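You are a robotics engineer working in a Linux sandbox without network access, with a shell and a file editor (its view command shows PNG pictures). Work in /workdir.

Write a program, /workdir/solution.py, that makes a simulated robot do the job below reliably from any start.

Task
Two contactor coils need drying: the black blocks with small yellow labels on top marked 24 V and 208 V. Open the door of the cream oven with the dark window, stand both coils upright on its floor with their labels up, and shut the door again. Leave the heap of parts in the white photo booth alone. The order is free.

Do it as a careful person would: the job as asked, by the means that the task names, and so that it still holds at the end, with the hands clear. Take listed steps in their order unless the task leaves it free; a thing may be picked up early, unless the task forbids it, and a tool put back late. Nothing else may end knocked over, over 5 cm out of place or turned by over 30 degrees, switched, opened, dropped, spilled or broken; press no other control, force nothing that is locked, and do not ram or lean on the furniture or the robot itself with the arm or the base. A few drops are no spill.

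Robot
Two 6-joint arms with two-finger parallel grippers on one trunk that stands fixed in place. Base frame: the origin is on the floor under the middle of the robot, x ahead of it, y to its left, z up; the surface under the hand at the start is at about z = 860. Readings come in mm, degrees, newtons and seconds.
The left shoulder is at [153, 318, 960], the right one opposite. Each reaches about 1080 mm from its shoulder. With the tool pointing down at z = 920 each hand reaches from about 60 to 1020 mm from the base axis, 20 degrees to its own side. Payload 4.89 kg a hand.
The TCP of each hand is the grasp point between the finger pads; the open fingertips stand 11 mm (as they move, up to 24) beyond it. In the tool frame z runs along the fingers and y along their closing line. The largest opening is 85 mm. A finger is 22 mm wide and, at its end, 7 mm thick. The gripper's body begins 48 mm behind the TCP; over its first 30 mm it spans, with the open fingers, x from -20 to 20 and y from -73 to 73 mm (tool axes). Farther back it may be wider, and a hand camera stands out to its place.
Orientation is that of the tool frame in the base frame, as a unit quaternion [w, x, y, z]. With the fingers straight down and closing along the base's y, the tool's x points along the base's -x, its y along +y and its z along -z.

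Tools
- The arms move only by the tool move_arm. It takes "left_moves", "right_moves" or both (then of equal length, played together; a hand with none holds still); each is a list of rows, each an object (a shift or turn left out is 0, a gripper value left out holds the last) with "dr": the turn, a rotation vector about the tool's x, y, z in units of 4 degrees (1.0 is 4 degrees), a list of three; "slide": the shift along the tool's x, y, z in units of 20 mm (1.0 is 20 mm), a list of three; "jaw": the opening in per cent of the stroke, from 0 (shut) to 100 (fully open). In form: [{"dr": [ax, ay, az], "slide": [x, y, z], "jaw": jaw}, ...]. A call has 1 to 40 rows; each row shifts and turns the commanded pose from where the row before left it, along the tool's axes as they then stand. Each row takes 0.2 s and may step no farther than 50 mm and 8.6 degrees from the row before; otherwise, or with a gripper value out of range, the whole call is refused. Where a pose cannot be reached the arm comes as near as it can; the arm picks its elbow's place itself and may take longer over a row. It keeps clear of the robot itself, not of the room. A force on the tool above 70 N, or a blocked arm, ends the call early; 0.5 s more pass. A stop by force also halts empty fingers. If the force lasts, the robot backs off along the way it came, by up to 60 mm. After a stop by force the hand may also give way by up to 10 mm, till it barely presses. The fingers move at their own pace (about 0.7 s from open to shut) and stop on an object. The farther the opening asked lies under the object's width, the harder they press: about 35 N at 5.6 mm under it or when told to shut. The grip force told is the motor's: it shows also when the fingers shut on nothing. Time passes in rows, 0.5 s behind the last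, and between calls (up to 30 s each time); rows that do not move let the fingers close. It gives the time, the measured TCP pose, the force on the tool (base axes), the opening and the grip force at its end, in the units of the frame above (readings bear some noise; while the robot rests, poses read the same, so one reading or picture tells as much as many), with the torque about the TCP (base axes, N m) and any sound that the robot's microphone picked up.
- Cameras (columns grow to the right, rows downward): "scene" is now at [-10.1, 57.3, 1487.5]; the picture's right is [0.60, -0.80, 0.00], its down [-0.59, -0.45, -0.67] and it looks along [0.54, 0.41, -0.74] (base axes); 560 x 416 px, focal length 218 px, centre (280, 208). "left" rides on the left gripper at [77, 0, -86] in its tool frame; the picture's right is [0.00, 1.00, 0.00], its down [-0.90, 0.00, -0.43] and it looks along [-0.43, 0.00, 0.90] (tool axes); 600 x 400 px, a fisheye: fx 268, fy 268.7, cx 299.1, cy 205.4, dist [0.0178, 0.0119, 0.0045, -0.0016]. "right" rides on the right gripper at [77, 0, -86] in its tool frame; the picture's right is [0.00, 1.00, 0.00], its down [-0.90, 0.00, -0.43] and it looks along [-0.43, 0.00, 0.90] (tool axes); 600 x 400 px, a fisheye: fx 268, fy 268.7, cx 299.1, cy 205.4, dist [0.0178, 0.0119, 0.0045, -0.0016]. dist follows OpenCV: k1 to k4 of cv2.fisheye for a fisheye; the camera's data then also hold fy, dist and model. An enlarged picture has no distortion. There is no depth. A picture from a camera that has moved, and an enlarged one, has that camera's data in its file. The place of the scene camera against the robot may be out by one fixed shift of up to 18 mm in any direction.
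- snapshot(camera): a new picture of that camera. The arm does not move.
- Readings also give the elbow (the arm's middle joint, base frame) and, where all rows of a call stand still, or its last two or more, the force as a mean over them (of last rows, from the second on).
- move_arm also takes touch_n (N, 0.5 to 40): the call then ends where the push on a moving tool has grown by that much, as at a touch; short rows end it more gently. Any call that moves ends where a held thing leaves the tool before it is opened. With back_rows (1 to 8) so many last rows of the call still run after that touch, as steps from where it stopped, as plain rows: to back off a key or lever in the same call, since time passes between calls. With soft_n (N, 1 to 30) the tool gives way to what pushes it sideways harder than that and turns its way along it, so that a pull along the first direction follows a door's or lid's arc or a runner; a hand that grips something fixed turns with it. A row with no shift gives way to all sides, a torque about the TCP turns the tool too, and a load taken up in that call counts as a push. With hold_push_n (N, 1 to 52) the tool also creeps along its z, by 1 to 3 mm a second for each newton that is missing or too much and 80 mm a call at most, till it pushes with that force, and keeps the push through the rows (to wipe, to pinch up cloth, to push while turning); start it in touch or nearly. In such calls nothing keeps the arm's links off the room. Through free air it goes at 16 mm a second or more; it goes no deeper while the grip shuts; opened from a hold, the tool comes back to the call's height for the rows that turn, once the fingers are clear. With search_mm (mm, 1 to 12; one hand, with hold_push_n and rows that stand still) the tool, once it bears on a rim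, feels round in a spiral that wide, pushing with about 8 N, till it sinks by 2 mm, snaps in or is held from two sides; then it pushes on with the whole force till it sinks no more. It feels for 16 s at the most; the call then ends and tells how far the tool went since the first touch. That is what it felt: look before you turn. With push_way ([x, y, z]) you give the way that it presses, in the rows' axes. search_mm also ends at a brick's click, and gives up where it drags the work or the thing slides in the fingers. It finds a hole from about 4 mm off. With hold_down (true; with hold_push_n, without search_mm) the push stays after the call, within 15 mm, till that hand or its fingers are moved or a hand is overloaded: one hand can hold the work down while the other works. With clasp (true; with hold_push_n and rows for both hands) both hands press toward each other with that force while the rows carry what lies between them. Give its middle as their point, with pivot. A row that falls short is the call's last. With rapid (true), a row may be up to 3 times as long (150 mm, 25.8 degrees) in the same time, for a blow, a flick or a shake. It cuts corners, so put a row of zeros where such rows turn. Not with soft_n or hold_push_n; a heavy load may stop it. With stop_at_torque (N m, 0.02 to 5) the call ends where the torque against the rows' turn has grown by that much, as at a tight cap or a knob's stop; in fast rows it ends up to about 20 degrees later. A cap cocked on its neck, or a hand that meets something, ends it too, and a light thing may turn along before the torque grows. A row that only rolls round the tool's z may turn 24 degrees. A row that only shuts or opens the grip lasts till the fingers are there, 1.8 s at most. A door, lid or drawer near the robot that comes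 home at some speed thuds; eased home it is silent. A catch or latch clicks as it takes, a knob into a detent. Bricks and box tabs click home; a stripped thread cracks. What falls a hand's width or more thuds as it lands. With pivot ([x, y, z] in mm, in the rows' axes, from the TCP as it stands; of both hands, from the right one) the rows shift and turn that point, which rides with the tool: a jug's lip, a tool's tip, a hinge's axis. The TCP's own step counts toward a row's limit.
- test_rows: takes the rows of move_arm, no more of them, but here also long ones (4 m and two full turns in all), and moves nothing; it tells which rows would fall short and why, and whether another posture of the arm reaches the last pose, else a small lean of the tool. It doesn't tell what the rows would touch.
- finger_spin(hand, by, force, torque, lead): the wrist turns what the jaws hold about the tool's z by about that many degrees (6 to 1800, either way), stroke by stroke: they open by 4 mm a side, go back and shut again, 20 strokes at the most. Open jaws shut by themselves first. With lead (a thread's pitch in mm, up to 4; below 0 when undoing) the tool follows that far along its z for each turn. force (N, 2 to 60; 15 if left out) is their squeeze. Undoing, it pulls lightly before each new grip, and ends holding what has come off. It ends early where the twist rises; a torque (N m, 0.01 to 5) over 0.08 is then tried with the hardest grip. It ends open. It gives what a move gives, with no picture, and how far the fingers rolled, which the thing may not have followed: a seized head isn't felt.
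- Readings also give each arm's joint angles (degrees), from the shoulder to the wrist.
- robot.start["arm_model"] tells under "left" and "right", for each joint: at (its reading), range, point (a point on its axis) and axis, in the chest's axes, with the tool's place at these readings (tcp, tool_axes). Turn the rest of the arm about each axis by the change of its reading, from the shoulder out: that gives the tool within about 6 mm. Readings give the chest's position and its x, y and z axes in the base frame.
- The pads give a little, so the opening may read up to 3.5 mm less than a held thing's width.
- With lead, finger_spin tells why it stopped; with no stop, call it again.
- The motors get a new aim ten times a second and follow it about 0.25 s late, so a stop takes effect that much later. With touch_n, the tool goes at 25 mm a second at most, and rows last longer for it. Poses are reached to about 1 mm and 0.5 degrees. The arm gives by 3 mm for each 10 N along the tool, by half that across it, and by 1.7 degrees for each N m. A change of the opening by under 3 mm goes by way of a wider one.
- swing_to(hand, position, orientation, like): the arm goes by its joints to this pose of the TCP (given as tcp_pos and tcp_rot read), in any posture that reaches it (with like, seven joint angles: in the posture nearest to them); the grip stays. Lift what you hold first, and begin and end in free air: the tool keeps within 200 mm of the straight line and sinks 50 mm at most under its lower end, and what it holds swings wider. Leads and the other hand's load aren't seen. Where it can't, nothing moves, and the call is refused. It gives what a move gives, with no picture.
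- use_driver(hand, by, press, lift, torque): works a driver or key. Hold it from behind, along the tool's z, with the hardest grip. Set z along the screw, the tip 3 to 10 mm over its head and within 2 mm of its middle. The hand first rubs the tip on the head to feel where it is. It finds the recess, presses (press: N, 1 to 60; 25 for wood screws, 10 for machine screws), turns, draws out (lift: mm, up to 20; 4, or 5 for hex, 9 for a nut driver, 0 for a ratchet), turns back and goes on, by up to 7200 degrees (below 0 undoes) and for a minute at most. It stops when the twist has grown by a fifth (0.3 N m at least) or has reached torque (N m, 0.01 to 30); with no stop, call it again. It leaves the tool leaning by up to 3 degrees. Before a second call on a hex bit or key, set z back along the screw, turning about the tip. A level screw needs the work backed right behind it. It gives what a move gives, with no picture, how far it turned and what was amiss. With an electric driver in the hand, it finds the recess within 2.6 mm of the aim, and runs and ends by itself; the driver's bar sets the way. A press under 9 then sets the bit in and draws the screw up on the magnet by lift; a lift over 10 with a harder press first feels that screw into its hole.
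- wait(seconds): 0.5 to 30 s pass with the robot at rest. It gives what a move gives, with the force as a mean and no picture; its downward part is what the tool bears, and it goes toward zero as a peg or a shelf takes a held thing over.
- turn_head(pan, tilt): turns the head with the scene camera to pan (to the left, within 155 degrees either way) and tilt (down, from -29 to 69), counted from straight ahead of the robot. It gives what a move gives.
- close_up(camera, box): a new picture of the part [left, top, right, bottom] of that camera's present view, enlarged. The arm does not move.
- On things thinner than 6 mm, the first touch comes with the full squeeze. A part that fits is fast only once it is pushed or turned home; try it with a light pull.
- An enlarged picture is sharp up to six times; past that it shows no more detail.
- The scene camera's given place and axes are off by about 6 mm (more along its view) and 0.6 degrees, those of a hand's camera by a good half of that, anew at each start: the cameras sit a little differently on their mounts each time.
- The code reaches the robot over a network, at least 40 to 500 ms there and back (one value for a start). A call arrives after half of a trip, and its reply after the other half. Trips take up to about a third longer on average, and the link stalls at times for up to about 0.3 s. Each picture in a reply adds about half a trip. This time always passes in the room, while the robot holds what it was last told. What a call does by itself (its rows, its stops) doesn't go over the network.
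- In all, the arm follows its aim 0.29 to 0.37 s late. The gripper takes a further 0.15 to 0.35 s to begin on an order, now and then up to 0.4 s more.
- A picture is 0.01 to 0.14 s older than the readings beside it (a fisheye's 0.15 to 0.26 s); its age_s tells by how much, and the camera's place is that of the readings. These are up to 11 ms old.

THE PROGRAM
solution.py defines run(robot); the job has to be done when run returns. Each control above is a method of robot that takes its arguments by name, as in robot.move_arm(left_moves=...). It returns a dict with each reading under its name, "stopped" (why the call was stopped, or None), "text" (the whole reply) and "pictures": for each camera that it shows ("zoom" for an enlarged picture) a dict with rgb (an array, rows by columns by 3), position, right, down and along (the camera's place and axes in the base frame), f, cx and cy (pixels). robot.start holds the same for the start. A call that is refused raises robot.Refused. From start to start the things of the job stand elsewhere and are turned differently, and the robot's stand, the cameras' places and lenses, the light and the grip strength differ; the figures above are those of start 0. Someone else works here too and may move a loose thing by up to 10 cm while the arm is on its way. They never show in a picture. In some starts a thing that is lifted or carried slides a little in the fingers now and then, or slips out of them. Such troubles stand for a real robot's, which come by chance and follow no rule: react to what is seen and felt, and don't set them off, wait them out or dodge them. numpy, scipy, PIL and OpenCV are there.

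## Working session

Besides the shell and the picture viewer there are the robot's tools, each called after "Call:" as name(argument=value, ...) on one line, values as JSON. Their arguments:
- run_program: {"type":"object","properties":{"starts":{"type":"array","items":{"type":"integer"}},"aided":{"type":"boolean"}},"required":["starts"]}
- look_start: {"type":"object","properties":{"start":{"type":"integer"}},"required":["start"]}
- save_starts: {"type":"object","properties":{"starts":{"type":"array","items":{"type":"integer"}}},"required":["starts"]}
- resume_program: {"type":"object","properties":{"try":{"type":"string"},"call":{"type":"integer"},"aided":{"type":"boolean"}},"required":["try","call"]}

Start 0 reads:
t: 0.0
left_tcp_pos: [429.1, 576.7, 1202.4]
left_tcp_rot: [0.0, 0.0, 1.0, 0.0]
left_wrist_force: [0.6, -0.8, -0.8]
left_torque: [0.01, 0.02, 0.01]
left_width: 85.1
left_finger_force: 0.0
left_joint angles: [-42.5, -14.7, 0.0, 93.9, 79.2, 90.0, -42.5]
left_elbow: [-17.8, 346.4, 1371.7]
right_tcp_pos: [473.8, -18.8, 1142.4]
right_tcp_rot: [0.0, 0.0, 1.0, 0.0]
right_wrist_force: [0.1, 0.4, -0.6]
right_torque: [0.0, -0.04, -0.02]
right_width: 85.4
right_finger_force: 0.0
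right_joint angles: [30.7, 9.3, 0.0, 80.0, 89.3, 90.0, 30.7]
right_elbow: [116.0, -376.7, 1380.2]
chest position: [0.1, -0.0, 960.0]
chest axes: [[1.0, -0.0002, 0.0], [0.0002, 1.0, 0.0], [0.0, 0.0, 1.0]]
head pan, tilt: [37.1, 47.7]
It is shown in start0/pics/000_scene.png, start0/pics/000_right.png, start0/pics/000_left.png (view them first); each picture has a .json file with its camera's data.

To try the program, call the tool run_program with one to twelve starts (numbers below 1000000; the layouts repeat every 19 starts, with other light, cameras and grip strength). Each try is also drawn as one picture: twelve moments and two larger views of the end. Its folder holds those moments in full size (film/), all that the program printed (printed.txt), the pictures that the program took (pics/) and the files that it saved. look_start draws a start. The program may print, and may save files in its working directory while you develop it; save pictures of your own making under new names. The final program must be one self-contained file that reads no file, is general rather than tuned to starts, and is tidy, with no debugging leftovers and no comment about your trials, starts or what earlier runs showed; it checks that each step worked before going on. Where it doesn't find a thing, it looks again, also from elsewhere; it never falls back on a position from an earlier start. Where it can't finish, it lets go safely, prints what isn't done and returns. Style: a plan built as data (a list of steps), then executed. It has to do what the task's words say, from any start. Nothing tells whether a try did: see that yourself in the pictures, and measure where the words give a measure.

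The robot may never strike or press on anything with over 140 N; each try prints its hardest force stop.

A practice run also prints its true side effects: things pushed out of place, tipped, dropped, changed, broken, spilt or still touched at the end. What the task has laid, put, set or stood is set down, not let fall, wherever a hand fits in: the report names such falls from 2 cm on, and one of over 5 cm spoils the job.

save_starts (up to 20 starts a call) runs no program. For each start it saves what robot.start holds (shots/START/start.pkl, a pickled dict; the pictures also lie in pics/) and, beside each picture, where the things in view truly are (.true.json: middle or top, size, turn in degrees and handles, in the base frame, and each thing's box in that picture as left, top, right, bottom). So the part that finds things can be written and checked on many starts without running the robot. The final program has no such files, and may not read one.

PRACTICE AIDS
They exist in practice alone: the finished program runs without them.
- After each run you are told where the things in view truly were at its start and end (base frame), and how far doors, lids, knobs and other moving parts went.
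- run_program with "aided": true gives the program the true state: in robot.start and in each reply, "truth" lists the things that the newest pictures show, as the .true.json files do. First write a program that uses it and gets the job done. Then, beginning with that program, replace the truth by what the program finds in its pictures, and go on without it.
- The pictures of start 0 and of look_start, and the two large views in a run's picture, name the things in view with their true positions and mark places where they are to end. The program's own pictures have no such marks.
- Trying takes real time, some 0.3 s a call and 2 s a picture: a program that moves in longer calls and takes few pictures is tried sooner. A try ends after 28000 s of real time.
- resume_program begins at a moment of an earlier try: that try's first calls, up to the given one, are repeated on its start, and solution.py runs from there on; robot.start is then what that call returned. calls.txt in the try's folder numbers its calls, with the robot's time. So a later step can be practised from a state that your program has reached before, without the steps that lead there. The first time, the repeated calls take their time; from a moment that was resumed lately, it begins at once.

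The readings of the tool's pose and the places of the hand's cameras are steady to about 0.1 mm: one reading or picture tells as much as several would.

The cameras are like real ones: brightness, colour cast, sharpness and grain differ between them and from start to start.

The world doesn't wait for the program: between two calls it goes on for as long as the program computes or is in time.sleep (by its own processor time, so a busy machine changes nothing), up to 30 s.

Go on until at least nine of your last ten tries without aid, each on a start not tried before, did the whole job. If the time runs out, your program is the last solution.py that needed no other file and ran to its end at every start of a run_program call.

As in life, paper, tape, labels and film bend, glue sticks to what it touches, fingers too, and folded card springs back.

```bash
cd /workdir; ls -laR . | head -50; cat start0/pics/*.json; nproc; free -g; python3 -c "import cv2, scipy, numpy; print(cv2.__version__, scipy.__version__, numpy.__version__)"; python3 --version
```

```text
.:
total 16
drwxr-xr-x  4 agent agent 4096 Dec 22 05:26 .
drwxr-xr-x 22 root  root  4096 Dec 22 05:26 ..
drwxr-xr-x  2 agent agent 4096 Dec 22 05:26 pics
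drwxr-xr-x  3 agent agent 4096 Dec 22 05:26 start0

./pics:
total 8
drwxr-xr-x 2 agent agent 4096 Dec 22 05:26 .
drwxr-xr-x 4 agent agent 4096 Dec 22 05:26 ..

./start0:
total 12
drwxr-xr-x 3 agent agent 4096 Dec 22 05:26 .
drwxr-xr-x 4 agent agent 4096 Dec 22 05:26 ..
drwxr-xr-x 2 agent agent 4096 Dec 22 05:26 pics

./start0/pics:
total 960
drwxr-xr-x 2 agent agent   4096 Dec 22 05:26 .
drwxr-xr-x 3 agent agent   4096 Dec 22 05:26 ..
-rw-r--r-- 1 agent agent    268 Jan  1  1970 000_left.json
-rw-r--r-- 1 agent agent 304547 Jan  1  1970 000_left.png
-rw-r--r-- 1 agent agent    268 Jan  1  1970 000_right.json
-rw-r--r-- 1 agent agent 318177 Jan  1  1970 000_right.png
-rw-r--r-- 1 agent agent    194 Jan  1  1970 000_scene.json
-rw-r--r-- 1 agent agent 334542 Jan  1  1970 000_scene.png
{"position": [351.9, 576.3, 1288.4], "right": [0.0009, 1.0, -0.0018], "down": [0.9028, -0.0, 0.4301], "along": [0.4301, -0.0019, -0.9028], "f": 268.0, "cx": 299.1, "cy": 205.4, "fy": 268.7, "dist": [0.0178, 0.0119, 0.0045, -0.0016], "model": "fisheye", "age_s": 0.216}{"position": [396.7, -18.5, 1228.9], "right": [0.0012, 1.0, -0.0016], "down": [0.903, -0.0004, 0.4299], "along": [0.4299, -0.002, -0.903], "f": 268.0, "cx": 299.1, "cy": 205.4, "fy": 268.7, "dist": [0.0178, 0.0119, 0.0045, -0.0016], "model": "fisheye", "age_s": 0.188}{"position": [-10.1, 57.3, 1487.5], "right": [0.6025, -0.7981, 0.0], "down": [-0.5908, -0.446, -0.6724], "along": [0.5366, 0.4051, -0.7402], "f": 218.1, "cx": 280.0, "cy": 208.0, "age_s": 0.109}2
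               total        used        free      shared  buff/cache   available
Mem:               3           0           3           0           0           3
Swap:              0           0           0
4.12.0 1.16.1 2.3.5
Python 3.13.15
```

View /workdir/start0/pics/000_scene.png

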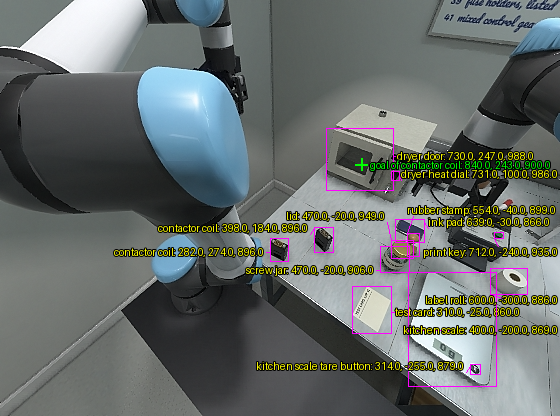

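View /workdir/start0/pics/000_right.png

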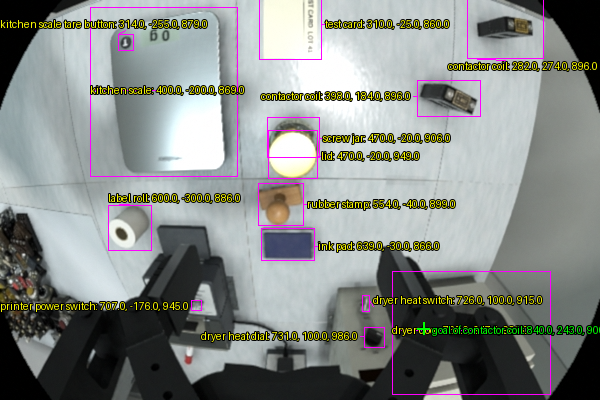

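View /workdir/start0/pics/000_left.png

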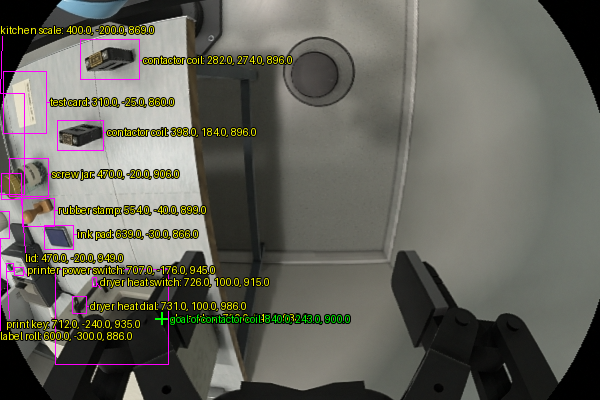

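Call:
save_starts(starts=[0,1,2,3,4,5,6,7,8,9,10,11,12,13,14,15,16,17,18])

```text
shots/0: start.pkl, pics/000_scene.true.json, pics/000_right.true.json, pics/000_left.true.json
shots/1: start.pkl, pics/000_scene.true.json, pics/000_right.true.json, pics/000_left.true.json
shots/2: start.pkl, pics/000_scene.true.json, pics/000_right.true.json, pics/000_left.true.json
shots/3: start.pkl, pics/000_scene.true.json, pics/000_right.true.json, pics/000_left.true.json
shots/4: start.pkl, pics/000_scene.true.json, pics/000_right.true.json, pics/000_left.true.json
shots/5: start.pkl, pics/000_scene.true.json, pics/000_right.true.json, pics/000_left.true.json
shots/6: start.pkl, pics/000_scene.true.json, pics/000_right.true.json, pics/000_left.true.json
shots/7: start.pkl, pics/000_scene.true.json, pics/000_right.true.json, pics/000_left.true.json
shots/8: start.pkl, pics/000_scene.true.json, pics/000_right.true.json, pics/000_left.true.json
shots/9: start.pkl, pics/000_scene.true.json, pics/000_right.true.json, pics/000_left.true.json
shots/10: start.pkl, pics/000_scene.true.json, pics/000_right.true.json, pics/000_left.true.json
shots/11: start.pkl, pics/000_scene.true.json, pics/000_right.true.json, pics/000_left.true.json
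shots/12: start.pkl, pics/000_scene.true.json, pics/000_right.true.json, pics/000_left.true.json
shots/13: start.pkl, pics/000_scene.true.json, pics/000_right.true.json, pics/000_left.true.json
shots/14: start.pkl, pics/000_scene.true.json, pics/000_right.true.json, pics/000_left.true.json
shots/15: start.pkl, pics/000_scene.true.json, pics/000_right.true.json, pics/000_left.true.json
shots/16: start.pkl, pics/000_scene.true.json, pics/000_right.true.json, pics/000_left.true.json
shots/17: start.pkl, pics/000_scene.true.json, pics/000_right.true.json, pics/000_left.true.json
shots/18: start.pkl, pics/000_scene.true.json, pics/000_right.true.json, pics/000_left.true.json
```

```bash
cd /workdir; ls -R shots/0; cat shots/0/pics/000_scene.true.json; echo; python3 -c "
import pickle
s=pickle.load(open('shots/0/start.pkl','rb'))
for k,v in s.items():
    if k=='pictures':
        for c,p in v.items(): print(c,{a:(b if a!='rgb' else b.shape) for a,b in p.items()})
    else: print(k,':',v)
"
```

```text
shots/0:
pics
start.pkl

shots/0/pics:
000_left.json
000_left.png
000_left.true.json
000_right.json
000_right.png
000_right.true.json
000_scene.json
000_scene.png
000_scene.true.json
{"time_s": 0.0, "things": [{"name": "dryer door", "centre": [730.0, 247.0, 988.0], "handles": [[690.0, 160.0, 988.0]], "moves": "turns", "axis": [0.0, 0.0, -1.0], "pivot": [728.0, 358.0, 860.0], "now": 0.0, "shut_open": [0.0, 110.0], "box": [326, 128, 393, 190]}, {"name": "contactor coil", "centre": [282.0, 274.0, 896.0], "size": [52.0, 21.0, 71.0], "yaw": 99.0, "tilt": 0, "foot_top_z": [860.0, 931.0], "box": [270, 238, 288, 261]}, {"name": "coil dryer chamber", "top": [840.0, 243.0, 900.0], "size": [180.0, 180.0], "yaw": -90.0}, {"name": "contactor coil", "centre": [398.0, 184.0, 896.0], "size":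 [52.0, 21.0, 71.0], "yaw": 75.0, "tilt": 0, "foot_top_z": [860.0, 931.0], "box": [314, 227, 333, 252]}, {"name": "lid", "centre": [470.0, -20.0, 949.0], "size": [51.0, 51.0, 15.0], "yaw": -90.0, "tilt": 0, "foot_top_z": [941.0, 956.0], "box": [391, 240, 413, 258]}, {"name": "screw jar", "centre": [470.0, -20.0, 906.0], "size": [60.0, 60.0, 93.0], "yaw": -90.0, "tilt": 0, "foot_top_z": [860.0, 953.0], "box": [380, 246, 409, 272]}, {"name": "rubber stamp", "centre": [554.0, -40.0, 899.0], "size": [62.0, 32.0, 78.0], "yaw": -80.0, "tilt": 0, "foot_top_z": [860.0, 938.0], "handles": [[554.0, -40.0, 921.0]], "box": [407, 233, 419, 256]}, {"name": "ink pad", "centre": [639.0, -30.0, 866.0], "size": [84.0, 56.0, 12.0], "yaw": -90.0, "tilt": 0, "foot_top_z": [860.0, 872.0], "box": [395, 219, 424, 242]}, {"name": "dryer heat dial", "centre": [731.0, 100.0, 986.0], "handles": [[725.0, 100.0, 986.0]], "moves": "turns", "axis": [1.0, 0.0, 0.0], "pivot": [740.0, 100.0, 986.0], "now": -50.0, "shut_open": [-50.0, 50.0], "box": [391, 171, 399, 180]}, {"name": "test card", "centre": [310.0, -25.0, 860.0], "size": [100.0, 70.0, 0.0], "yaw": 0.0, "tilt": 0, "foot_top_z": [860.0, 860.0], "box": [352, 286, 391, 333]}, {"name": "kitchen scale", "centre": [400.0, -200.0, 869.0], "size": [170.0, 220.0, 18.0], "yaw": -90.0, "tilt": 0, "foot_top_z": [860.0, 878.0], "box": [408, 272, 496, 386]}, {"name": "printer power switch", "centre": [707.0, -176.0, 945.0], "handles": [[705.0, -176.0, 950.0]], "moves": "turns", "axis": [0.0, 1.0, 0.0], "pivot": [714.0, -176.0, 931.0], "now": -25.0, "shut_open": [-25.0, 25.0]}, {"name": "dryer heat switch", "centre": [726.0, 100.0, 915.0], "handles": [[721.0, 100.0, 913.0]], "moves": "turns", "axis": [0.0, 1.0, 0.0], "pivot": [740.0, 100.0, 922.0], "now": -25.0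, "shut_open": [-25.0, 25.0]}, {"name": "print key", "centre": [712.0, -240.0, 935.0], "handles": [[712.0, -240.0, 940.0]], "moves": "slides", "axis": [0.0, 0.0, -1.0], "now": -0.0, "shut_open": [0.0, 4.0], "box": [494, 232, 503, 238]}, {"name": "kitchen scale tare button", "centre": [314.0, -255.0, 879.0], "handles": [[314.0, -255.0, 881.0]], "moves": "slides", "axis": [0.0, 0.0, -1.0], "now": -0.0, "shut_open": [0.0, 2.0], "box": [470, 364, 480, 374]}, {"name": "label roll", "centre": [600.0, -300.0, 886.0], "size": [54.0, 54.0, 52.0], "yaw": -90.0, "tilt": 0, "foot_top_z": [860.0, 912.0], "box": [490, 268, 527, 294]}]}
stopped : None
text : t: 0.0
left_tcp_pos: [429.1, 576.7, 1202.4]
left_tcp_rot: [0.0, 0.0, 1.0, 0.0]
left_wrist_force: [0.6, -0.8, -0.8]
left_torque: [0.01, 0.02, 0.01]
left_width: 85.1
left_finger_force: 0.0
left_joint angles: [-42.5, -14.7, 0.0, 93.9, 79.2, 90.0, -42.5]
left_elbow: [-17.8, 346.4, 1371.7]
right_tcp_pos: [473.8, -18.8, 1142.4]
right_tcp_rot: [0.0, 0.0, 1.0, 0.0]
right_wrist_force: [0.1, 0.4, -0.6]
right_torque: [0.0, -0.04, -0.02]
right_width: 85.4
right_finger_force: 0.0
right_joint angles: [30.7, 9.3, 0.0, 80.0, 89.3, 90.0, 30.7]
right_elbow: [116.0, -376.7, 1380.2]
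chest position: [0.1, -0.0, 960.0]
chest axes: [[1.0, -0.0002, 0.0], [0.0002, 1.0, 0.0], [0.0, 0.0, 1.0]]
head pan, tilt: [37.1, 47.7]
t : 0.0
left_tcp_pos : [429.1, 576.7, 1202.4]
left_tcp_rot : [0.0, 0.0, 1.0, 0.0]
left_wrist_force : [0.6, -0.8, -0.8]
left_torque : [0.01, 0.02, 0.01]
left_width : 85.1
left_finger_force : 0.0
left_joint angles : [-42.5, -14.7, 0.0, 93.9, 79.2, 90.0, -42.5]
left_elbow : [-17.8, 346.4, 1371.7]
right_tcp_pos : [473.8, -18.8, 1142.4]
right_tcp_rot : [0.0, 0.0, 1.0, 0.0]
right_wrist_force : [0.1, 0.4, -0.6]
right_torque : [0.0, -0.04, -0.02]
right_width : 85.4
right_finger_force : 0.0
right_joint angles : [30.7, 9.3, 0.0, 80.0, 89.3, 90.0, 30.7]
right_elbow : [116.0, -376.7, 1380.2]
chest position : [0.1, -0.0, 960.0]
chest axes : [[1.0, -0.0002, 0.0], [0.0002, 1.0, 0.0], [0.0, 0.0, 1.0]]
head pan, tilt : [37.1, 47.7]
scene {'position': array([ -10.1,   57.3, 1487.5]), 'right': array([ 0.6025, -0.7981,  0.    ]), 'down': array([-0.5908, -0.446 , -0.6724]), 'along': array([ 0.5366,  0.4051, -0.7402]), 'f': 218.1, 'cx': 280.0, 'cy': 208.0, 'age_s': 0.109, 'rgb': (416, 560, 3)}
right {'position': array([ 396.7,  -18.5, 1228.9]), 'right': array([ 0.0012,  1.    , -0.0016]), 'down': array([ 9.030e-01, -4.000e-04,  4.299e-01]), 'along': array([ 0.4299, -0.002 , -0.903 ]), 'f': 268.0, 'cx': 299.1, 'cy': 205.4, 'fy': 268.7, 'dist': array([ 0.0178,  0.0119,  0.0045, -0.0016]), 'model': 'fisheye', 'age_s': 0.188, 'rgb': (400, 600, 3)}
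left {'position': array([ 351.9,  576.3, 1288.4]), 'right': array([ 9.0e-04,  1.0e+00, -1.8e-03]), 'down': array([ 0.9028, -0.    ,  0.4301]), 'along': array([ 0.4301, -0.0019, -0.9028]), 'f': 268.0, 'cx': 299.1, 'cy': 205.4, 'fy': 268.7, 'dist': array([ 0.0178,  0.0119,  0.0045, -0.0016]), 'model': 'fisheye', 'age_s': 0.216, 'rgb': (400, 600, 3)}
arm_model : {'left': {'at': [-42.54, -14.65, 0.0, 93.88, 79.24, 89.99, -42.55], 'range': [[-170.0, 170.0], [-95.0, 112.0], [0.0, 0.0], [2.0, 164.0], [-66.0, 273.0], [-170.0, 170.0], [-175.0, 175.0]], 'point': [[60.0, 420.0, 0.0], [153.3, 318.3, 0.0], [153.3, 318.3, 0.0], [-14.5, 342.1, 411.2], [269.3, 602.5, 484.4], [355.1, 509.0, 484.4], [428.8, 576.6, 384.5]], 'axis': [[0.0, 0.0, -1.0], [-0.6761, 0.7368, 0.0], [0.0, 0.0, 0.0], [-0.6761, 0.7368, 0.0], [0.6761, -0.7368, 0.0], [0.7368, 0.6761, 0.0002], [-0.0002, 0.0, 1.0]], 'slides': [False, False, False, False, False, False, False], 'tcp': [428.9, 576.6, 242.4], 'tool_axes': [[-1.0, 0.0001, -0.0002], [0.0001, 1.0, 0.0], [0.0002, 0.0, -1.0]]}, 'right': {'at': [30.67, 9.3, 0.0, 80.0, 89.31, 90.0, 30.68], 'range': [[-170.0, 170.0], [-95.0, 112.0], [0.0, 0.0], [2.0, 164.0], [-66.0, 273.0], [-170.0, 170.0], [-175.0, 175.0]], 'point': [[60.0, -420.0, 0.0], [-10.4, -301.3, 0.0], [-10.4, -301.3, 0.0], [115.5, -378.9, 419.4], [452.7, -179.0, 424.2], [387.9, -69.7, 424.2], [473.9, -18.7, 324.2]], 'axis': [[0.0, 0.0, 1.0], [-0.5101, 0.8601, 0.0], [0.0, 0.0, 0.0], [-0.5101, 0.8601, 0.0], [0.5101, -0.8601, 0.0], [-0.8601, -0.5101, -0.0001], [0.0001, 0.0, -1.0]], 'slides': [False, False, False, False, False, False, False], 'tcp': [473.9, -18.7, 182.2], 'tool_axes': [[-1.0, 0.0002, -0.0001], [0.0002, 1.0, 0.0], [0.0001, 0.0, -1.0]]}}
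```

```bash
cd /workdir; cat > summ.py <<'E'
import pickle, json, numpy as np
from PIL import Image
for i in range(19):
    s=pickle.load(open(f'shots/{i}/start.pkl','rb'))
    T={}
    coils=[]
    for c in ['scene','left','right']:
        for t in json.load(open(f'shots/{i}/pics/000_{c}.true.json'))['things']:
            if t['name']=='contactor coil':
                k=(tuple(t['centre']),tuple(t['size']),t['yaw'])
                if k not in coils: coils.append(k)
            else: T[t['name']]=t
    d=T.get('dryer door',{}); ch=T.get('coil dryer chamber',{})
    print(i,'L',s['left_tcp_pos'],'R',s['right_tcp_pos'],'head',s['head pan, tilt'], s['chest position'])
    print('   door',d.get('centre'),d.get('handles'),d.get('pivot'),d.get('axis'),d.get('now'),d.get('shut_open'),'ch',ch.get('top'),ch.get('size'),ch.get('yaw'))
    print('   coils',coils)
    print('   ',[(k,v.get('centre')) for k,v in T.items() if k not in('dryer door','coil dryer chamber')])
ims=[Image.open(f'shots/{i}/pics/000_scene.png') for i in range(19)]
for b in range(0,19,6):
    M=Image.new('RGB',(560*3,416*2))
    for j,im in enumerate(ims[b:b+6]): M.paste(im,((j%3)*560,(j//3)*416))
    M.save(f'pics/m{b}.png')
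E
python3 summ.py
```

```text
0 L [429.1, 576.7, 1202.4] R [473.8, -18.8, 1142.4] head [37.1, 47.7] [0.1, -0.0, 960.0]
   door [730.0, 247.0, 988.0] [[690.0, 160.0, 988.0]] [728.0, 358.0, 860.0] [0.0, 0.0, -1.0] 0.0 [0.0, 110.0] ch [840.0, 243.0, 900.0] [180.0, 180.0] -90.0
   coils [((282.0, 274.0, 896.0), (52.0, 21.0, 71.0), 99.0), ((398.0, 184.0, 896.0), (52.0, 21.0, 71.0), 75.0)]
    [('lid', [470.0, -20.0, 949.0]), ('screw jar', [470.0, -20.0, 906.0]), ('rubber stamp', [554.0, -40.0, 899.0]), ('ink pad', [639.0, -30.0, 866.0]), ('dryer heat dial', [731.0, 100.0, 986.0]), ('test card', [310.0, -25.0, 860.0]), ('kitchen scale', [400.0, -200.0, 869.0]), ('printer power switch', [707.0, -176.0, 945.0]), ('dryer heat switch', [726.0, 100.0, 915.0]), ('print key', [712.0, -240.0, 935.0]), ('kitchen scale tare button', [314.0, -255.0, 879.0]), ('label roll', [600.0, -300.0, 886.0])]
1 L [555.6, 510.0, 1167.5] R [473.8, 21.3, 1168.8] head [10.3, 47.1] [-0.1, -0.1, 960.0]
   door [730.0, 247.0, 988.0] [[690.0, 160.0, 988.0]] [728.0, 358.0, 860.0] [0.0, 0.0, -1.0] 0.0 [0.0, 110.0] ch None None None
   coils [((542.0, 78.0, 896.0), (52.0, 21.0, 71.0), -137.0), ((324.0, 208.0, 896.0), (52.0, 21.0, 71.0), -130.0)]
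    [('lid', [470.0, -20.0, 949.0]), ('screw jar', [470.0, -20.0, 906.0]), ('dryer heat dial', [731.0, 100.0, 986.0]), ('rubber stamp', [633.0, -40.0, 899.0]), ('test card', [310.0, -25.0, 860.0]), ('dryer heat switch', [726.0, 100.0, 915.0]), ('kitchen scale', [400.0, -200.0, 869.0]), ('printer power switch', [707.0, -176.0, 945.0]), ('ink pad', [718.0, -30.0, 866.0]), ('print key', [712.0, -240.0, 935.0]), ('kitchen scale tare button', [314.0, -255.0, 879.0]), ('label roll', [600.0, -300.0, 886.0])]
2 L [471.3, 471.4, 1156.3] R [474.3, 1.6, 1169.9] head [36.6, 33.0] [0.0, -0.0, 960.1]
   door [880.0, 297.0, 988.0] [[840.0, 210.0, 988.0]] [878.0, 408.0, 860.0] [0.0, 0.0, -1.0] 0.0 [0.0, 110.0] ch [990.0, 293.0, 900.0] [180.0, 180.0] -90.0
   coils [((510.0, 346.0, 896.0), (52.0, 21.0, 71.0), -40.0), ((613.0, 112.0, 896.0), (52.0, 21.0, 71.0), -119.0)]
    [('lid', [620.0, 30.0, 949.0]), ('screw jar', [620.0, 30.0, 906.0]), ('test card', [460.0, 25.0, 860.0]), ('kitchen scale', [550.0, -150.0, 869.0]), ('kitchen scale tare button', [464.0, -205.0, 879.0]), ('rubber stamp', [693.0, 10.0, 899.0]), ('ink pad', [778.0, 20.0, 866.0])]
3 L [583.8, 520.4, 1170.6] R [385.5, -45.3, 1193.4] head [5.9, 47.8] [-0.0, 0.3, 960.0]
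   door [780.0, 297.0, 988.0] [[740.0, 210.0, 988.0]] [778.0, 408.0, 860.0] [0.0, 0.0, -1.0] 0.0 [0.0, 110.0] ch [890.0, 293.0, 900.0] [180.0, 180.0] -90.0
   coils [((602.0, -63.0, 896.0), (52.0, 21.0, 71.0), 98.0), ((468.0, 316.0, 896.0), (52.0, 21.0, 71.0), -29.0)]
    [('lid', [520.0, 30.0, 949.0]), ('screw jar', [520.0, 30.0, 906.0]), ('test card', [360.0, 25.0, 860.0]), ('kitchen scale', [450.0, -150.0, 869.0]), ('kitchen scale tare button', [364.0, -205.0, 879.0]), ('rubber stamp', [682.0, 10.0, 899.0])]
4 L [398.8, 485.6, 1125.4] R [473.8, -21.2, 1151.4] head [25.5, 46.9] [-0.1, -0.0, 959.9]
   door [729.0, 248.0, 988.0] [[690.0, 160.0, 988.0]] [728.0, 358.0, 860.0] [0.0, 0.0, -1.0] 0.0 [0.0, 110.0] ch [840.0, 243.0, 900.0] [180.0, 180.0] -90.0
   coils [((316.0, 163.0, 896.0), (52.0, 21.0, 71.0), -19.0), ((253.0, 226.0, 896.0), (52.0, 21.0, 71.0), -91.0)]
    [('lid', [470.0, -20.0, 949.0]), ('screw jar', [470.0, -20.0, 906.0]), ('rubber stamp', [600.0, -75.0, 899.0]), ('dryer heat dial', [731.0, 100.0, 986.0]), ('test card', [310.0, -25.0, 860.0]), ('kitchen scale', [400.0, -200.0, 869.0]), ('printer power switch', [707.0, -176.0, 945.0]), ('ink pad', [685.0, -65.0, 866.0]), ('dryer heat switch', [726.0, 100.0, 915.0]), ('print key', [712.0, -240.0, 935.0]), ('kitchen scale tare button', [314.0, -255.0, 879.0]), ('label roll', [600.0, -300.0, 886.0])]
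5 L [388.8, 461.1, 1166.5] R [385.8, 40.3, 1226.5] head [33.4, 45.3] [-0.0, 0.1, 959.9]
   door [880.0, 297.0, 988.0] [[840.0, 210.0, 988.0]] [878.0, 408.0, 860.0] [0.0, 0.0, -1.0] 0.0 [0.0, 110.0] ch [990.0, 293.0, 900.0] [180.0, 180.0] -90.0
   coils [((588.0, 344.0, 896.0), (52.0, 21.0, 71.0), 14.0), ((477.0, 330.0, 896.0), (52.0, 21.0, 71.0), 85.0)]
    [('lid', [620.0, 30.0, 949.0]), ('test card', [460.0, 25.0, 860.0]), ('screw jar', [620.0, 30.0, 906.0]), ('kitchen scale tare button', [464.0, -205.0, 879.0]), ('kitchen scale', [550.0, -150.0, 869.0])]
6 L [567.0, 543.5, 1135.0] R [473.8, 19.8, 1126.0] head [9.4, 42.3] [0.1, -0.1, 959.9]
   door [979.0, 298.0, 988.0] [[940.0, 210.0, 988.0]] [978.0, 408.0, 860.0] [0.0, 0.0, -1.0] 0.0 [0.0, 110.0] ch [1090.0, 293.0, 900.0] [180.0, 180.0] -90.0
   coils [((745.0, 193.0, 896.0), (52.0, 21.0, 71.0), -76.0), ((659.0, 406.0, 896.0), (52.0, 21.0, 71.0), 78.0)]
    [('test card', [560.0, 25.0, 860.0]), ('lid', [720.0, 30.0, 949.0]), ('screw jar', [720.0, 30.0, 906.0]), ('kitchen scale tare button', [564.0, -205.0, 879.0]), ('kitchen scale', [650.0, -150.0, 869.0])]
7 L [473.1, 33.2, 1140.1] R [541.0, -483.3, 1161.2] head [-17.1, 42.9] [-0.0, -0.1, 960.1]
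   door [829.0, -252.0, 988.0] [[790.0, -340.0, 988.0]] [828.0, -142.0, 860.0] [0.0, 0.0, -1.0] 0.0 [0.0, 110.0] ch [940.0, -257.0, 900.0] [180.0, 180.0] -90.0
   coils [((720.0, -438.0, 896.0), (52.0, 21.0, 71.0), 156.0), ((552.0, -183.0, 896.0), (52.0, 21.0, 71.0), 78.0)]
    [('lid', [570.0, -520.0, 949.0]), ('screw jar', [570.0, -520.0, 906.0]), ('rubber stamp', [666.0, -540.0, 899.0]), ('test card', [410.0, -525.0, 860.0]), ('dryer heat dial', [831.0, -400.0, 986.0]), ('kitchen scale', [500.0, -700.0, 869.0]), ('ink pad', [751.0, -530.0, 866.0]), ('dryer heat switch', [826.0, -400.0, 915.0]), ('printer power switch', [807.0, -676.0, 945.0]), ('kitchen scale tare button', [414.0, -755.0, 879.0]), ('print key', [812.0, -740.0, 935.0]), ('label roll', [700.0, -800.0, 886.0])]
8 L [490.4, 541.6, 1133.4] R [386.1, 39.9, 1191.5] head [22.2, 40.8] [0.1, 0.0, 960.0]
   door [830.0, 347.0, 988.0] [[790.0, 260.0, 988.0]] [828.0, 458.0, 860.0] [0.0, 0.0, -1.0] 0.0 [0.0, 110.0] ch [940.0, 343.0, 900.0] [180.0, 180.0] -90.0
   coils [((609.0, 224.0, 896.0), (52.0, 21.0, 71.0), -51.0), ((518.0, 211.0, 896.0), (52.0, 21.0, 71.0), -15.0)]
    [('lid', [570.0, 80.0, 949.0]), ('test card', [410.0, 75.0, 860.0]), ('screw jar', [570.0, 80.0, 906.0]), ('kitchen scale', [500.0, -100.0, 869.0]), ('kitchen scale tare button', [414.0, -155.0, 879.0]), ('rubber stamp', [659.0, 60.0, 899.0])]
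9 L [433.4, 412.0, 1128.3] R [471.0, 51.5, 1120.7] head [26.2, 46.0] [-0.1, -0.1, 960.0]
   door [729.0, 248.0, 988.0] [[690.0, 160.0, 988.0]] [728.0, 358.0, 860.0] [0.0, 0.0, -1.0] 0.0 [0.0, 110.0] ch [840.0, 243.0, 900.0] [180.0, 180.0] -90.0
   coils [((256.0, 264.0, 896.0), (52.0, 21.0, 71.0), -12.0), ((459.0, 201.0, 896.0), (52.0, 21.0, 71.0), -48.0)]
    [('lid', [470.0, -20.0, 949.0]), ('screw jar', [470.0, -20.0, 906.0]), ('rubber stamp', [600.0, 34.0, 899.0]), ('dryer heat dial', [731.0, 100.0, 986.0]), ('test card', [310.0, -25.0, 860.0]), ('dryer heat switch', [726.0, 100.0, 915.0]), ('ink pad', [685.0, 44.0, 866.0]), ('kitchen scale', [400.0, -200.0, 869.0]), ('printer power switch', [707.0, -176.0, 945.0]), ('kitchen scale tare button', [314.0, -255.0, 879.0]), ('print key', [712.0, -240.0, 935.0]), ('label roll', [600.0, -300.0, 886.0])]
10 L [387.1, -25.7, 1183.1] R [476.5, -520.8, 1119.5] head [-12.3, 33.5] [-0.1, -0.2, 960.0]
   door [829.0, -253.0, 988.0] [[790.0, -340.0, 988.0]] [828.0, -142.0, 860.0] [0.0, 0.0, -1.0] 0.0 [0.0, 110.0] ch [940.0, -257.0, 900.0] [180.0, 180.0] -90.0
   coils [((461.0, -252.0, 896.0), (52.0, 21.0, 71.0), 29.0), ((465.0, -446.0, 896.0), (52.0, 21.0, 71.0), -28.0)]
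    [('lid', [570.0, -520.0, 949.0]), ('screw jar', [570.0, -520.0, 906.0]), ('test card', [410.0, -525.0, 860.0]), ('kitchen scale', [500.0, -700.0, 869.0]), ('rubber stamp', [700.0, -586.0, 899.0]), ('kitchen scale tare button', [414.0, -755.0, 879.0]), ('dryer heat dial', [831.0, -400.0, 986.0]), ('ink pad', [785.0, -576.0, 866.0]), ('printer power switch', [807.0, -676.0, 945.0]), ('dryer heat switch', [825.0, -400.0, 915.0]), ('label roll', [700.0, -800.0, 886.0]), ('print key', [812.0, -740.0, 935.0])]
11 L [474.3, -7.0, 1159.7] R [454.9, -327.2, 1220.1] head [0.0, 32.6] [0.1, 0.0, 960.1]
   door [829.0, -252.0, 988.0] [[790.0, -340.0, 988.0]] [828.0, -142.0, 860.0] [0.0, 0.0, -1.0] 0.0 [0.0, 110.0] ch [940.0, -257.0, 900.0] [180.0, 180.0] -90.0
   coils [((476.0, -172.0, 896.0), (52.0, 21.0, 71.0), -150.0), ((523.0, -245.0, 896.0), (52.0, 21.0, 71.0), 124.0)]
    [('lid', [570.0, -520.0, 949.0]), ('screw jar', [570.0, -520.0, 906.0]), ('test card', [410.0, -525.0, 860.0]), ('rubber stamp', [700.0, -456.0, 899.0]), ('dryer heat dial', [831.0, -400.0, 986.0])]
12 L [403.8, 460.3, 1146.7] R [387.4, 19.2, 1227.4] head [16.1, 49.7] [0.1, -0.1, 959.9]
   door [730.0, 347.0, 988.0] [[690.0, 260.0, 988.0]] [728.0, 458.0, 860.0] [0.0, 0.0, -1.0] 0.0 [0.0, 110.0] ch [840.0, 343.0, 900.0] [180.0, 180.0] -90.0
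   coils [((383.0, 159.0, 896.0), (52.0, 21.0, 71.0), 89.0), ((374.0, 324.0, 896.0), (52.0, 21.0, 71.0), 94.0)]
    [('lid', [470.0, 80.0, 949.0]), ('screw jar', [470.0, 80.0, 906.0]), ('kitchen scale', [400.0, -100.0, 869.0]), ('test card', [310.0, 75.0, 860.0]), ('kitchen scale tare button', [314.0, -155.0, 879.0]), ('rubber stamp', [600.0, 219.0, 899.0]), ('printer power switch', [707.0, -76.0, 945.0]), ('dryer heat dial', [731.0, 200.0, 986.0])]
13 L [417.0, 446.1, 1189.2] R [386.8, -29.6, 1224.4] head [25.5, 37.1] [-0.1, -0.1, 960.0]
   door [930.0, 347.0, 988.0] [[890.0, 260.0, 988.0]] [928.0, 458.0, 860.0] [0.0, 0.0, -1.0] 0.0 [0.0, 110.0] ch [1040.0, 343.0, 900.0] [180.0, 180.0] -90.0
   coils [((458.0, 157.0, 896.0), (52.0, 21.0, 71.0), 172.0), ((705.0, 165.0, 896.0), (52.0, 21.0, 71.0), 158.0)]
    [('kitchen scale tare button', [514.0, -155.0, 879.0]), ('test card', [510.0, 75.0, 860.0]), ('lid', [670.0, 80.0, 949.0]), ('kitchen scale', [600.0, -100.0, 869.0]), ('screw jar', [670.0, 80.0, 906.0])]
14 L [431.6, 506.4, 1156.2] R [386.0, 39.5, 1211.3] head [37.2, 28.8] [0.1, 0.1, 959.8]
   door [780.0, 397.0, 988.0] [[740.0, 310.0, 988.0]] [778.0, 508.0, 860.0] [0.0, 0.0, -1.0] 0.0 [0.0, 110.0] ch [890.0, 393.0, 900.0] [180.0, 180.0] -90.0
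   coils [((646.0, 286.0, 896.0), (52.0, 21.0, 71.0), -165.0), ((528.0, 313.0, 896.0), (52.0, 21.0, 71.0), 83.0)]
    [('lid', [520.0, 130.0, 949.0]), ('screw jar', [520.0, 130.0, 906.0]), ('kitchen scale', [450.0, -50.0, 869.0]), ('test card', [360.0, 125.0, 860.0]), ('kitchen scale tare button', [364.0, -105.0, 879.0]), ('rubber stamp', [612.0, 110.0, 899.0])]
15 L [474.0, -3.6, 1133.3] R [470.8, -383.8, 1153.7] head [-18.7, 36.4] [0.1, -0.1, 959.9]
   door [829.0, -253.0, 988.0] [[790.0, -340.0, 988.0]] [828.0, -142.0, 860.0] [0.0, 0.0, -1.0] 0.0 [0.0, 110.0] ch [940.0, -257.0, 900.0] [180.0, 180.0] -90.0
   coils [((477.0, -384.0, 896.0), (52.0, 21.0, 71.0), -140.0), ((503.0, -164.0, 896.0), (52.0, 21.0, 71.0), 65.0)]
    [('lid', [570.0, -520.0, 949.0]), ('screw jar', [570.0, -520.0, 906.0]), ('test card', [410.0, -525.0, 860.0]), ('rubber stamp', [700.0, -482.0, 899.0]), ('dryer heat dial', [831.0, -400.0, 986.0]), ('kitchen scale', [500.0, -700.0, 869.0]), ('dryer heat switch', [825.0, -400.0, 915.0]), ('ink pad', [785.0, -472.0, 866.0])]
16 L [480.9, 473.4, 1168.5] R [387.1, -28.9, 1190.5] head [30.9, 38.6] [-0.1, -0.1, 959.9]
   door [780.0, 297.0, 988.0] [[740.0, 210.0, 988.0]] [778.0, 408.0, 860.0] [0.0, 0.0, -1.0] 0.0 [0.0, 110.0] ch [890.0, 293.0, 900.0] [180.0, 180.0] -90.0
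   coils [((381.0, 167.0, 896.0), (52.0, 21.0, 71.0), -99.0), ((523.0, 219.0, 896.0), (52.0, 21.0, 71.0), -129.0)]
    [('lid', [520.0, 30.0, 949.0]), ('screw jar', [520.0, 30.0, 906.0]), ('test card', [360.0, 25.0, 860.0]), ('kitchen scale', [450.0, -150.0, 869.0]), ('kitchen scale tare button', [364.0, -205.0, 879.0]), ('rubber stamp', [650.0, 95.0, 899.0])]
17 L [470.3, 61.1, 1172.8] R [491.8, -434.4, 1193.5] head [-16.9, 44.6] [-0.1, 0.1, 960.1]
   door [829.0, -252.0, 988.0] [[790.0, -340.0, 988.0]] [828.0, -142.0, 860.0] [0.0, 0.0, -1.0] 0.0 [0.0, 110.0] ch [940.0, -257.0, 900.0] [180.0, 180.0] -90.0
   coils [((415.0, -356.0, 896.0), (52.0, 21.0, 71.0), 174.0), ((555.0, -172.0, 896.0), (52.0, 21.0, 71.0), -51.0)]
    [('lid', [570.0, -520.0, 949.0]), ('screw jar', [570.0, -520.0, 906.0]), ('test card', [410.0, -525.0, 860.0]), ('rubber stamp', [700.0, -388.0, 899.0]), ('dryer heat dial', [831.0, -400.0, 986.0]), ('kitchen scale', [500.0, -700.0, 869.0]), ('dryer heat switch', [826.0, -400.0, 915.0]), ('ink pad', [785.0, -378.0, 866.0])]
18 L [468.0, 373.2, 1168.0] R [383.4, -60.8, 1210.5] head [29.7, 36.9] [-0.2, -0.1, 959.9]
   door [980.0, 297.0, 988.0] [[940.0, 210.0, 988.0]] [978.0, 408.0, 860.0] [0.0, 0.0, -1.0] 0.0 [0.0, 110.0] ch [1090.0, 293.0, 900.0] [180.0, 180.0] -90.0
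   coils [((753.0, 220.0, 896.0), (52.0, 21.0, 71.0), 60.0), ((603.0, 242.0, 896.0), (52.0, 21.0, 71.0), 124.0)]
    [('test card', [560.0, 25.0, 860.0]), ('kitchen scale tare button', [564.0, -205.0, 879.0]), ('lid', [720.0, 30.0, 949.0]), ('kitchen scale', [650.0, -150.0, 869.0])]
```

View /workdir/pics/m0.png

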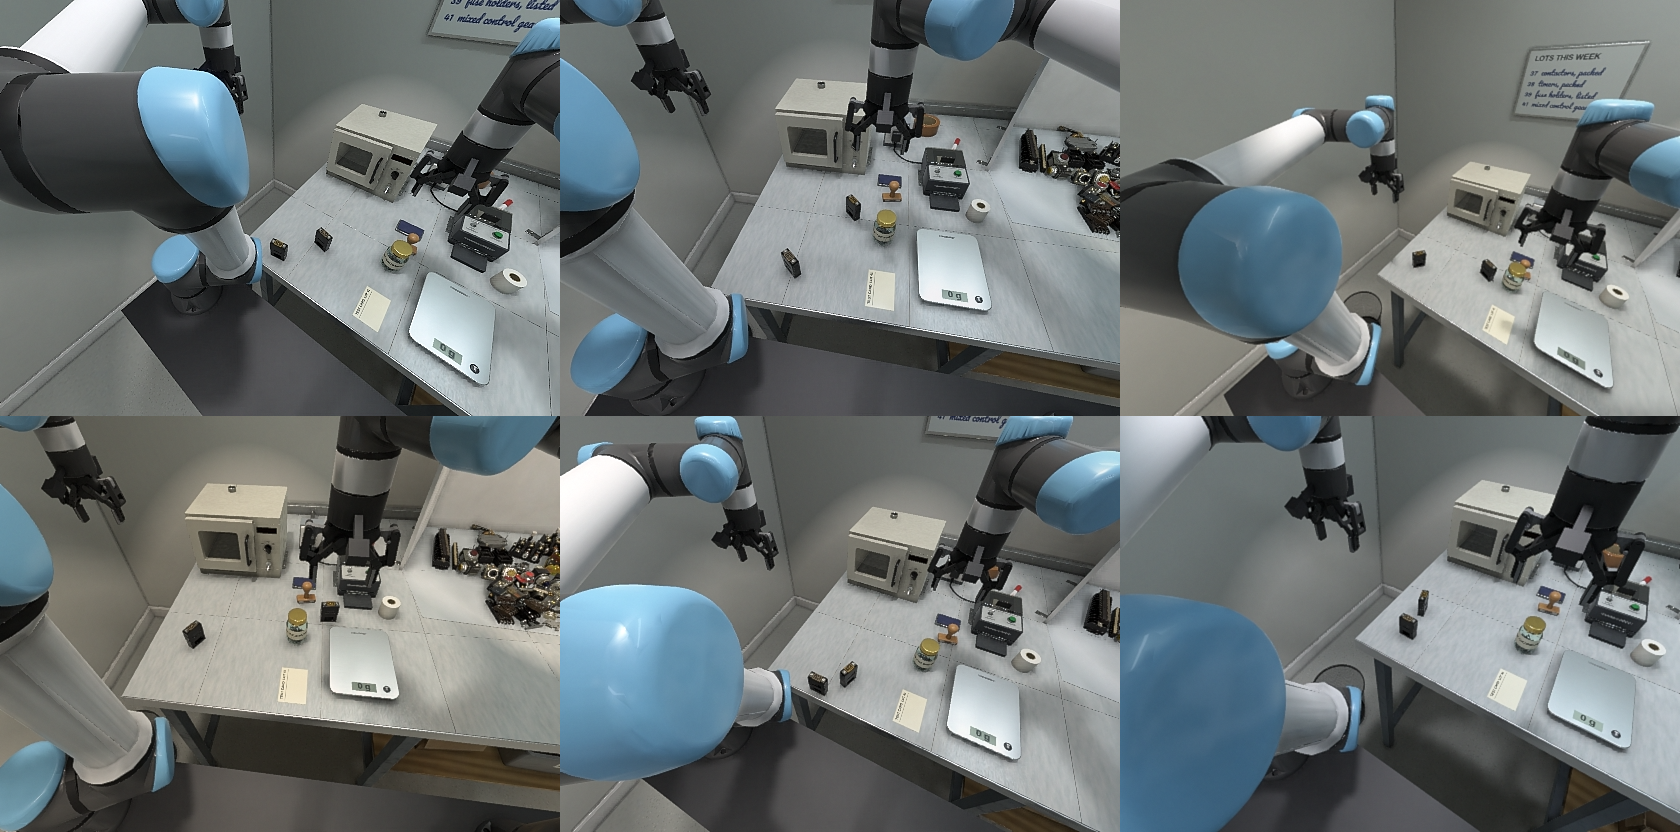

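View /workdir/pics/m6.png

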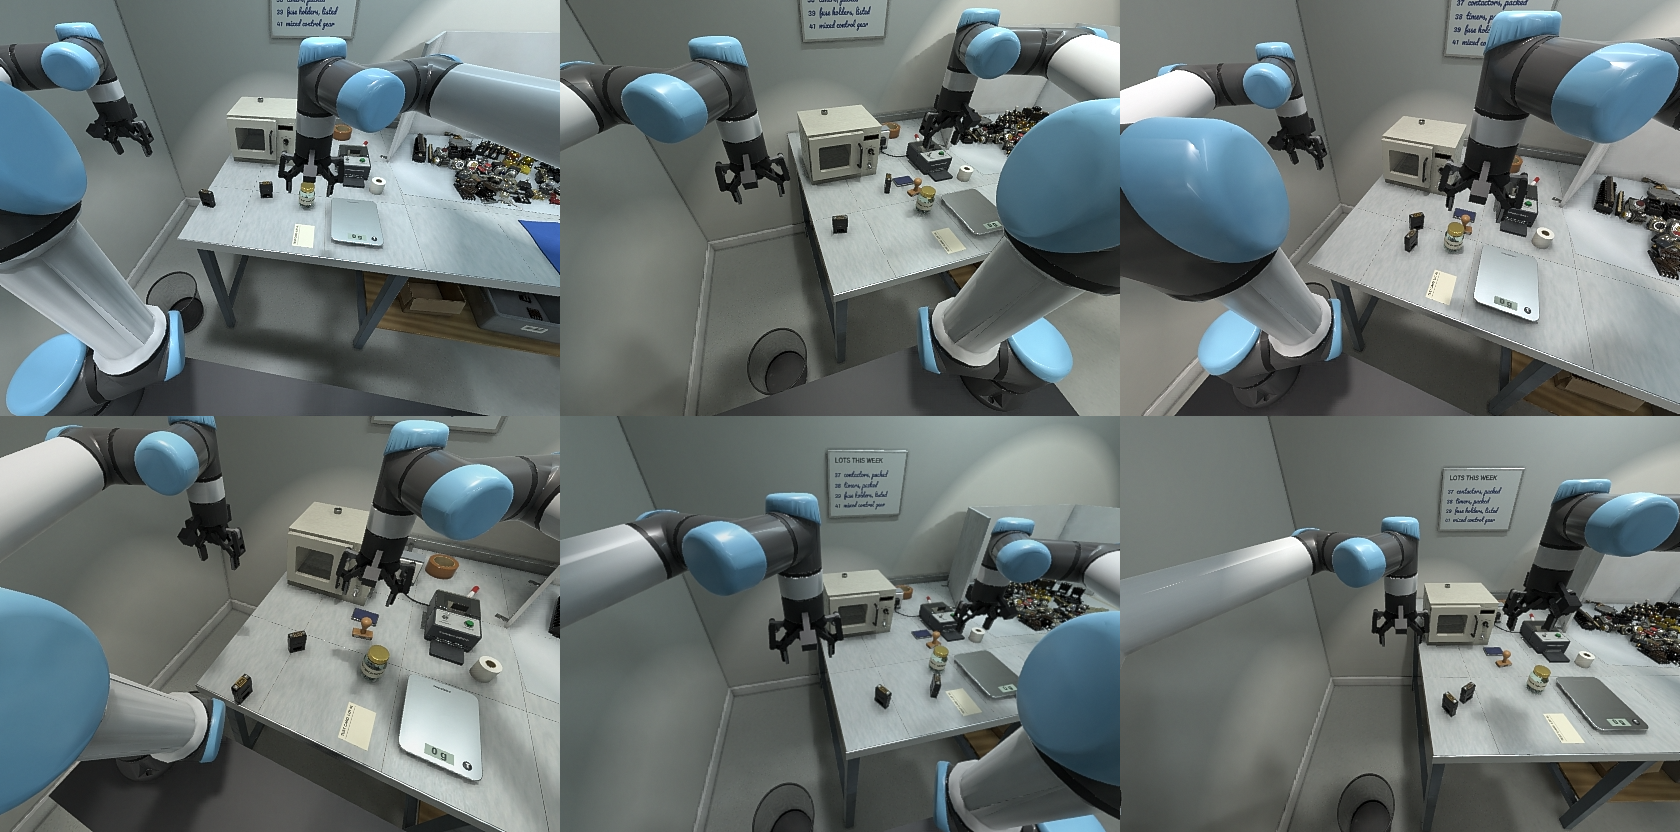

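View /workdir/pics/m12.png

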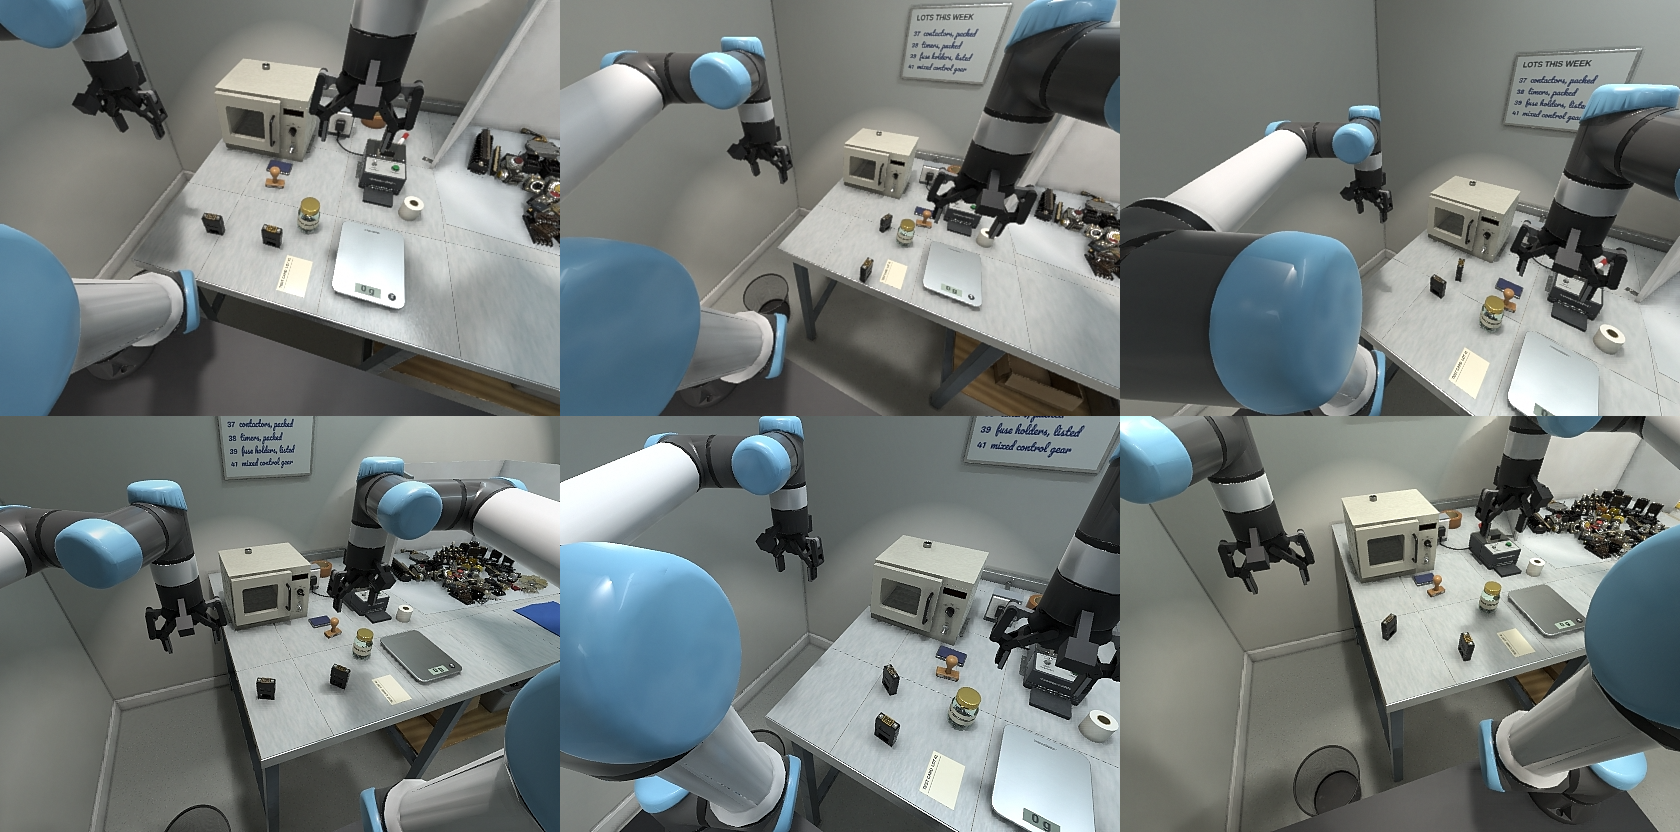

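```bash
cd /workdir; cat > solution.py <<'E'
import numpy as np, pickle
from scipy.spatial.transform import Rotation as Rot

def pose(r, h):
    w, x, y, z = r[h + '_tcp_rot']
    return np.array(r[h + '_tcp_pos'], float), Rot.from_quat([x, y, z, w]).as_matrix()

def frame(az, pitch, roll=0):
    a, p = np.radians([az, pitch])
    z = np.array([np.cos(a) * np.cos(p), np.sin(a) * np.cos(p), -np.sin(p)])
    y = np.array([-np.sin(a), np.cos(a), 0])
    return np.c_[np.cross(y, z), y, z] @ Rot.from_euler('z', roll, degrees=True).as_matrix()

class B:
    def __init__(s, robot):
        s.r = robot; s.last = robot.start; s.log = []
    def go(s, h, p1, R1, jaw=None, step=35, ang=7, **kw):
        p0, R0 = pose(s.last, h); p1 = np.array(p1, float)
        rv = Rot.from_matrix(R0.T @ R1).as_rotvec()
        n = int(max(1, np.ceil(np.linalg.norm(p1 - p0) / step), np.ceil(np.degrees(np.linalg.norm(rv)) / ang)))
        rows = []; R = R0
        for i in range(n):
            row = {'dr': (np.degrees(rv) / n / 4).tolist(), 'slide': (R.T @ (p1 - p0) / n / 20).tolist()}
            if jaw is not None: row['jaw'] = jaw
            rows.append(row); R = R @ Rot.from_rotvec(rv / n).as_matrix()
        s.last = s.r.move_arm(**{h + '_moves': rows}, **kw)
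        p, R = pose(s.last, h)
        print('go', h, p1, 'err', (p - p1).round(1), np.degrees(Rot.from_matrix(R1.T @ R).as_rotvec()).round(2), s.last['stopped'], s.last[h + '_joint angles'], list(s.last.get('pictures', {})))
        return s.last

def run(robot):
    b = B(robot)
    r = robot.close_up(camera='scene', box=[310, 90, 450, 210]); print(r['text']); print({k: (v if k != 'rgb' else v.shape) for k, v in r['pictures']['zoom'].items()})
    r = b.go('right', [400, -300, 1200], frame(0, 90)); print(r['text'])
    r = b.go('left', [560, 260, 1050], frame(0, 45))
    r = robot.close_up(camera='left', box=[150, 100, 450, 400]); print(r['text']); print({k: (v if k != 'rgb' else v.shape) for k, v in r['pictures']['zoom'].items()})
    r = robot.turn_head(pan=20, tilt=40); print(r['text'], list(r.get('pictures', {})))
    r = robot.snapshot(camera='scene'); print(r['text'])
    r = robot.close_up(camera='scene', box=[200, 100, 360, 260])
    r = b.go('left', [600, 330, 1060], frame(-30, 50))
    r = robot.close_up(camera='left', box=[150, 50, 450, 350])
    r = b.go('left', [600, 140, 1060], frame(30, 50))
    r = robot.close_up(camera='left', box=[150, 50, 450, 350])
    r = b.go('left', [420, 200, 1050], frame(0, 90))
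    r = robot.close_up(camera='left', box=[200, 100, 400, 300])
    print(robot.test_rows(left_moves=[{'slide': [-40, 0, 0]}]))
E
```

```text
(no output)
```

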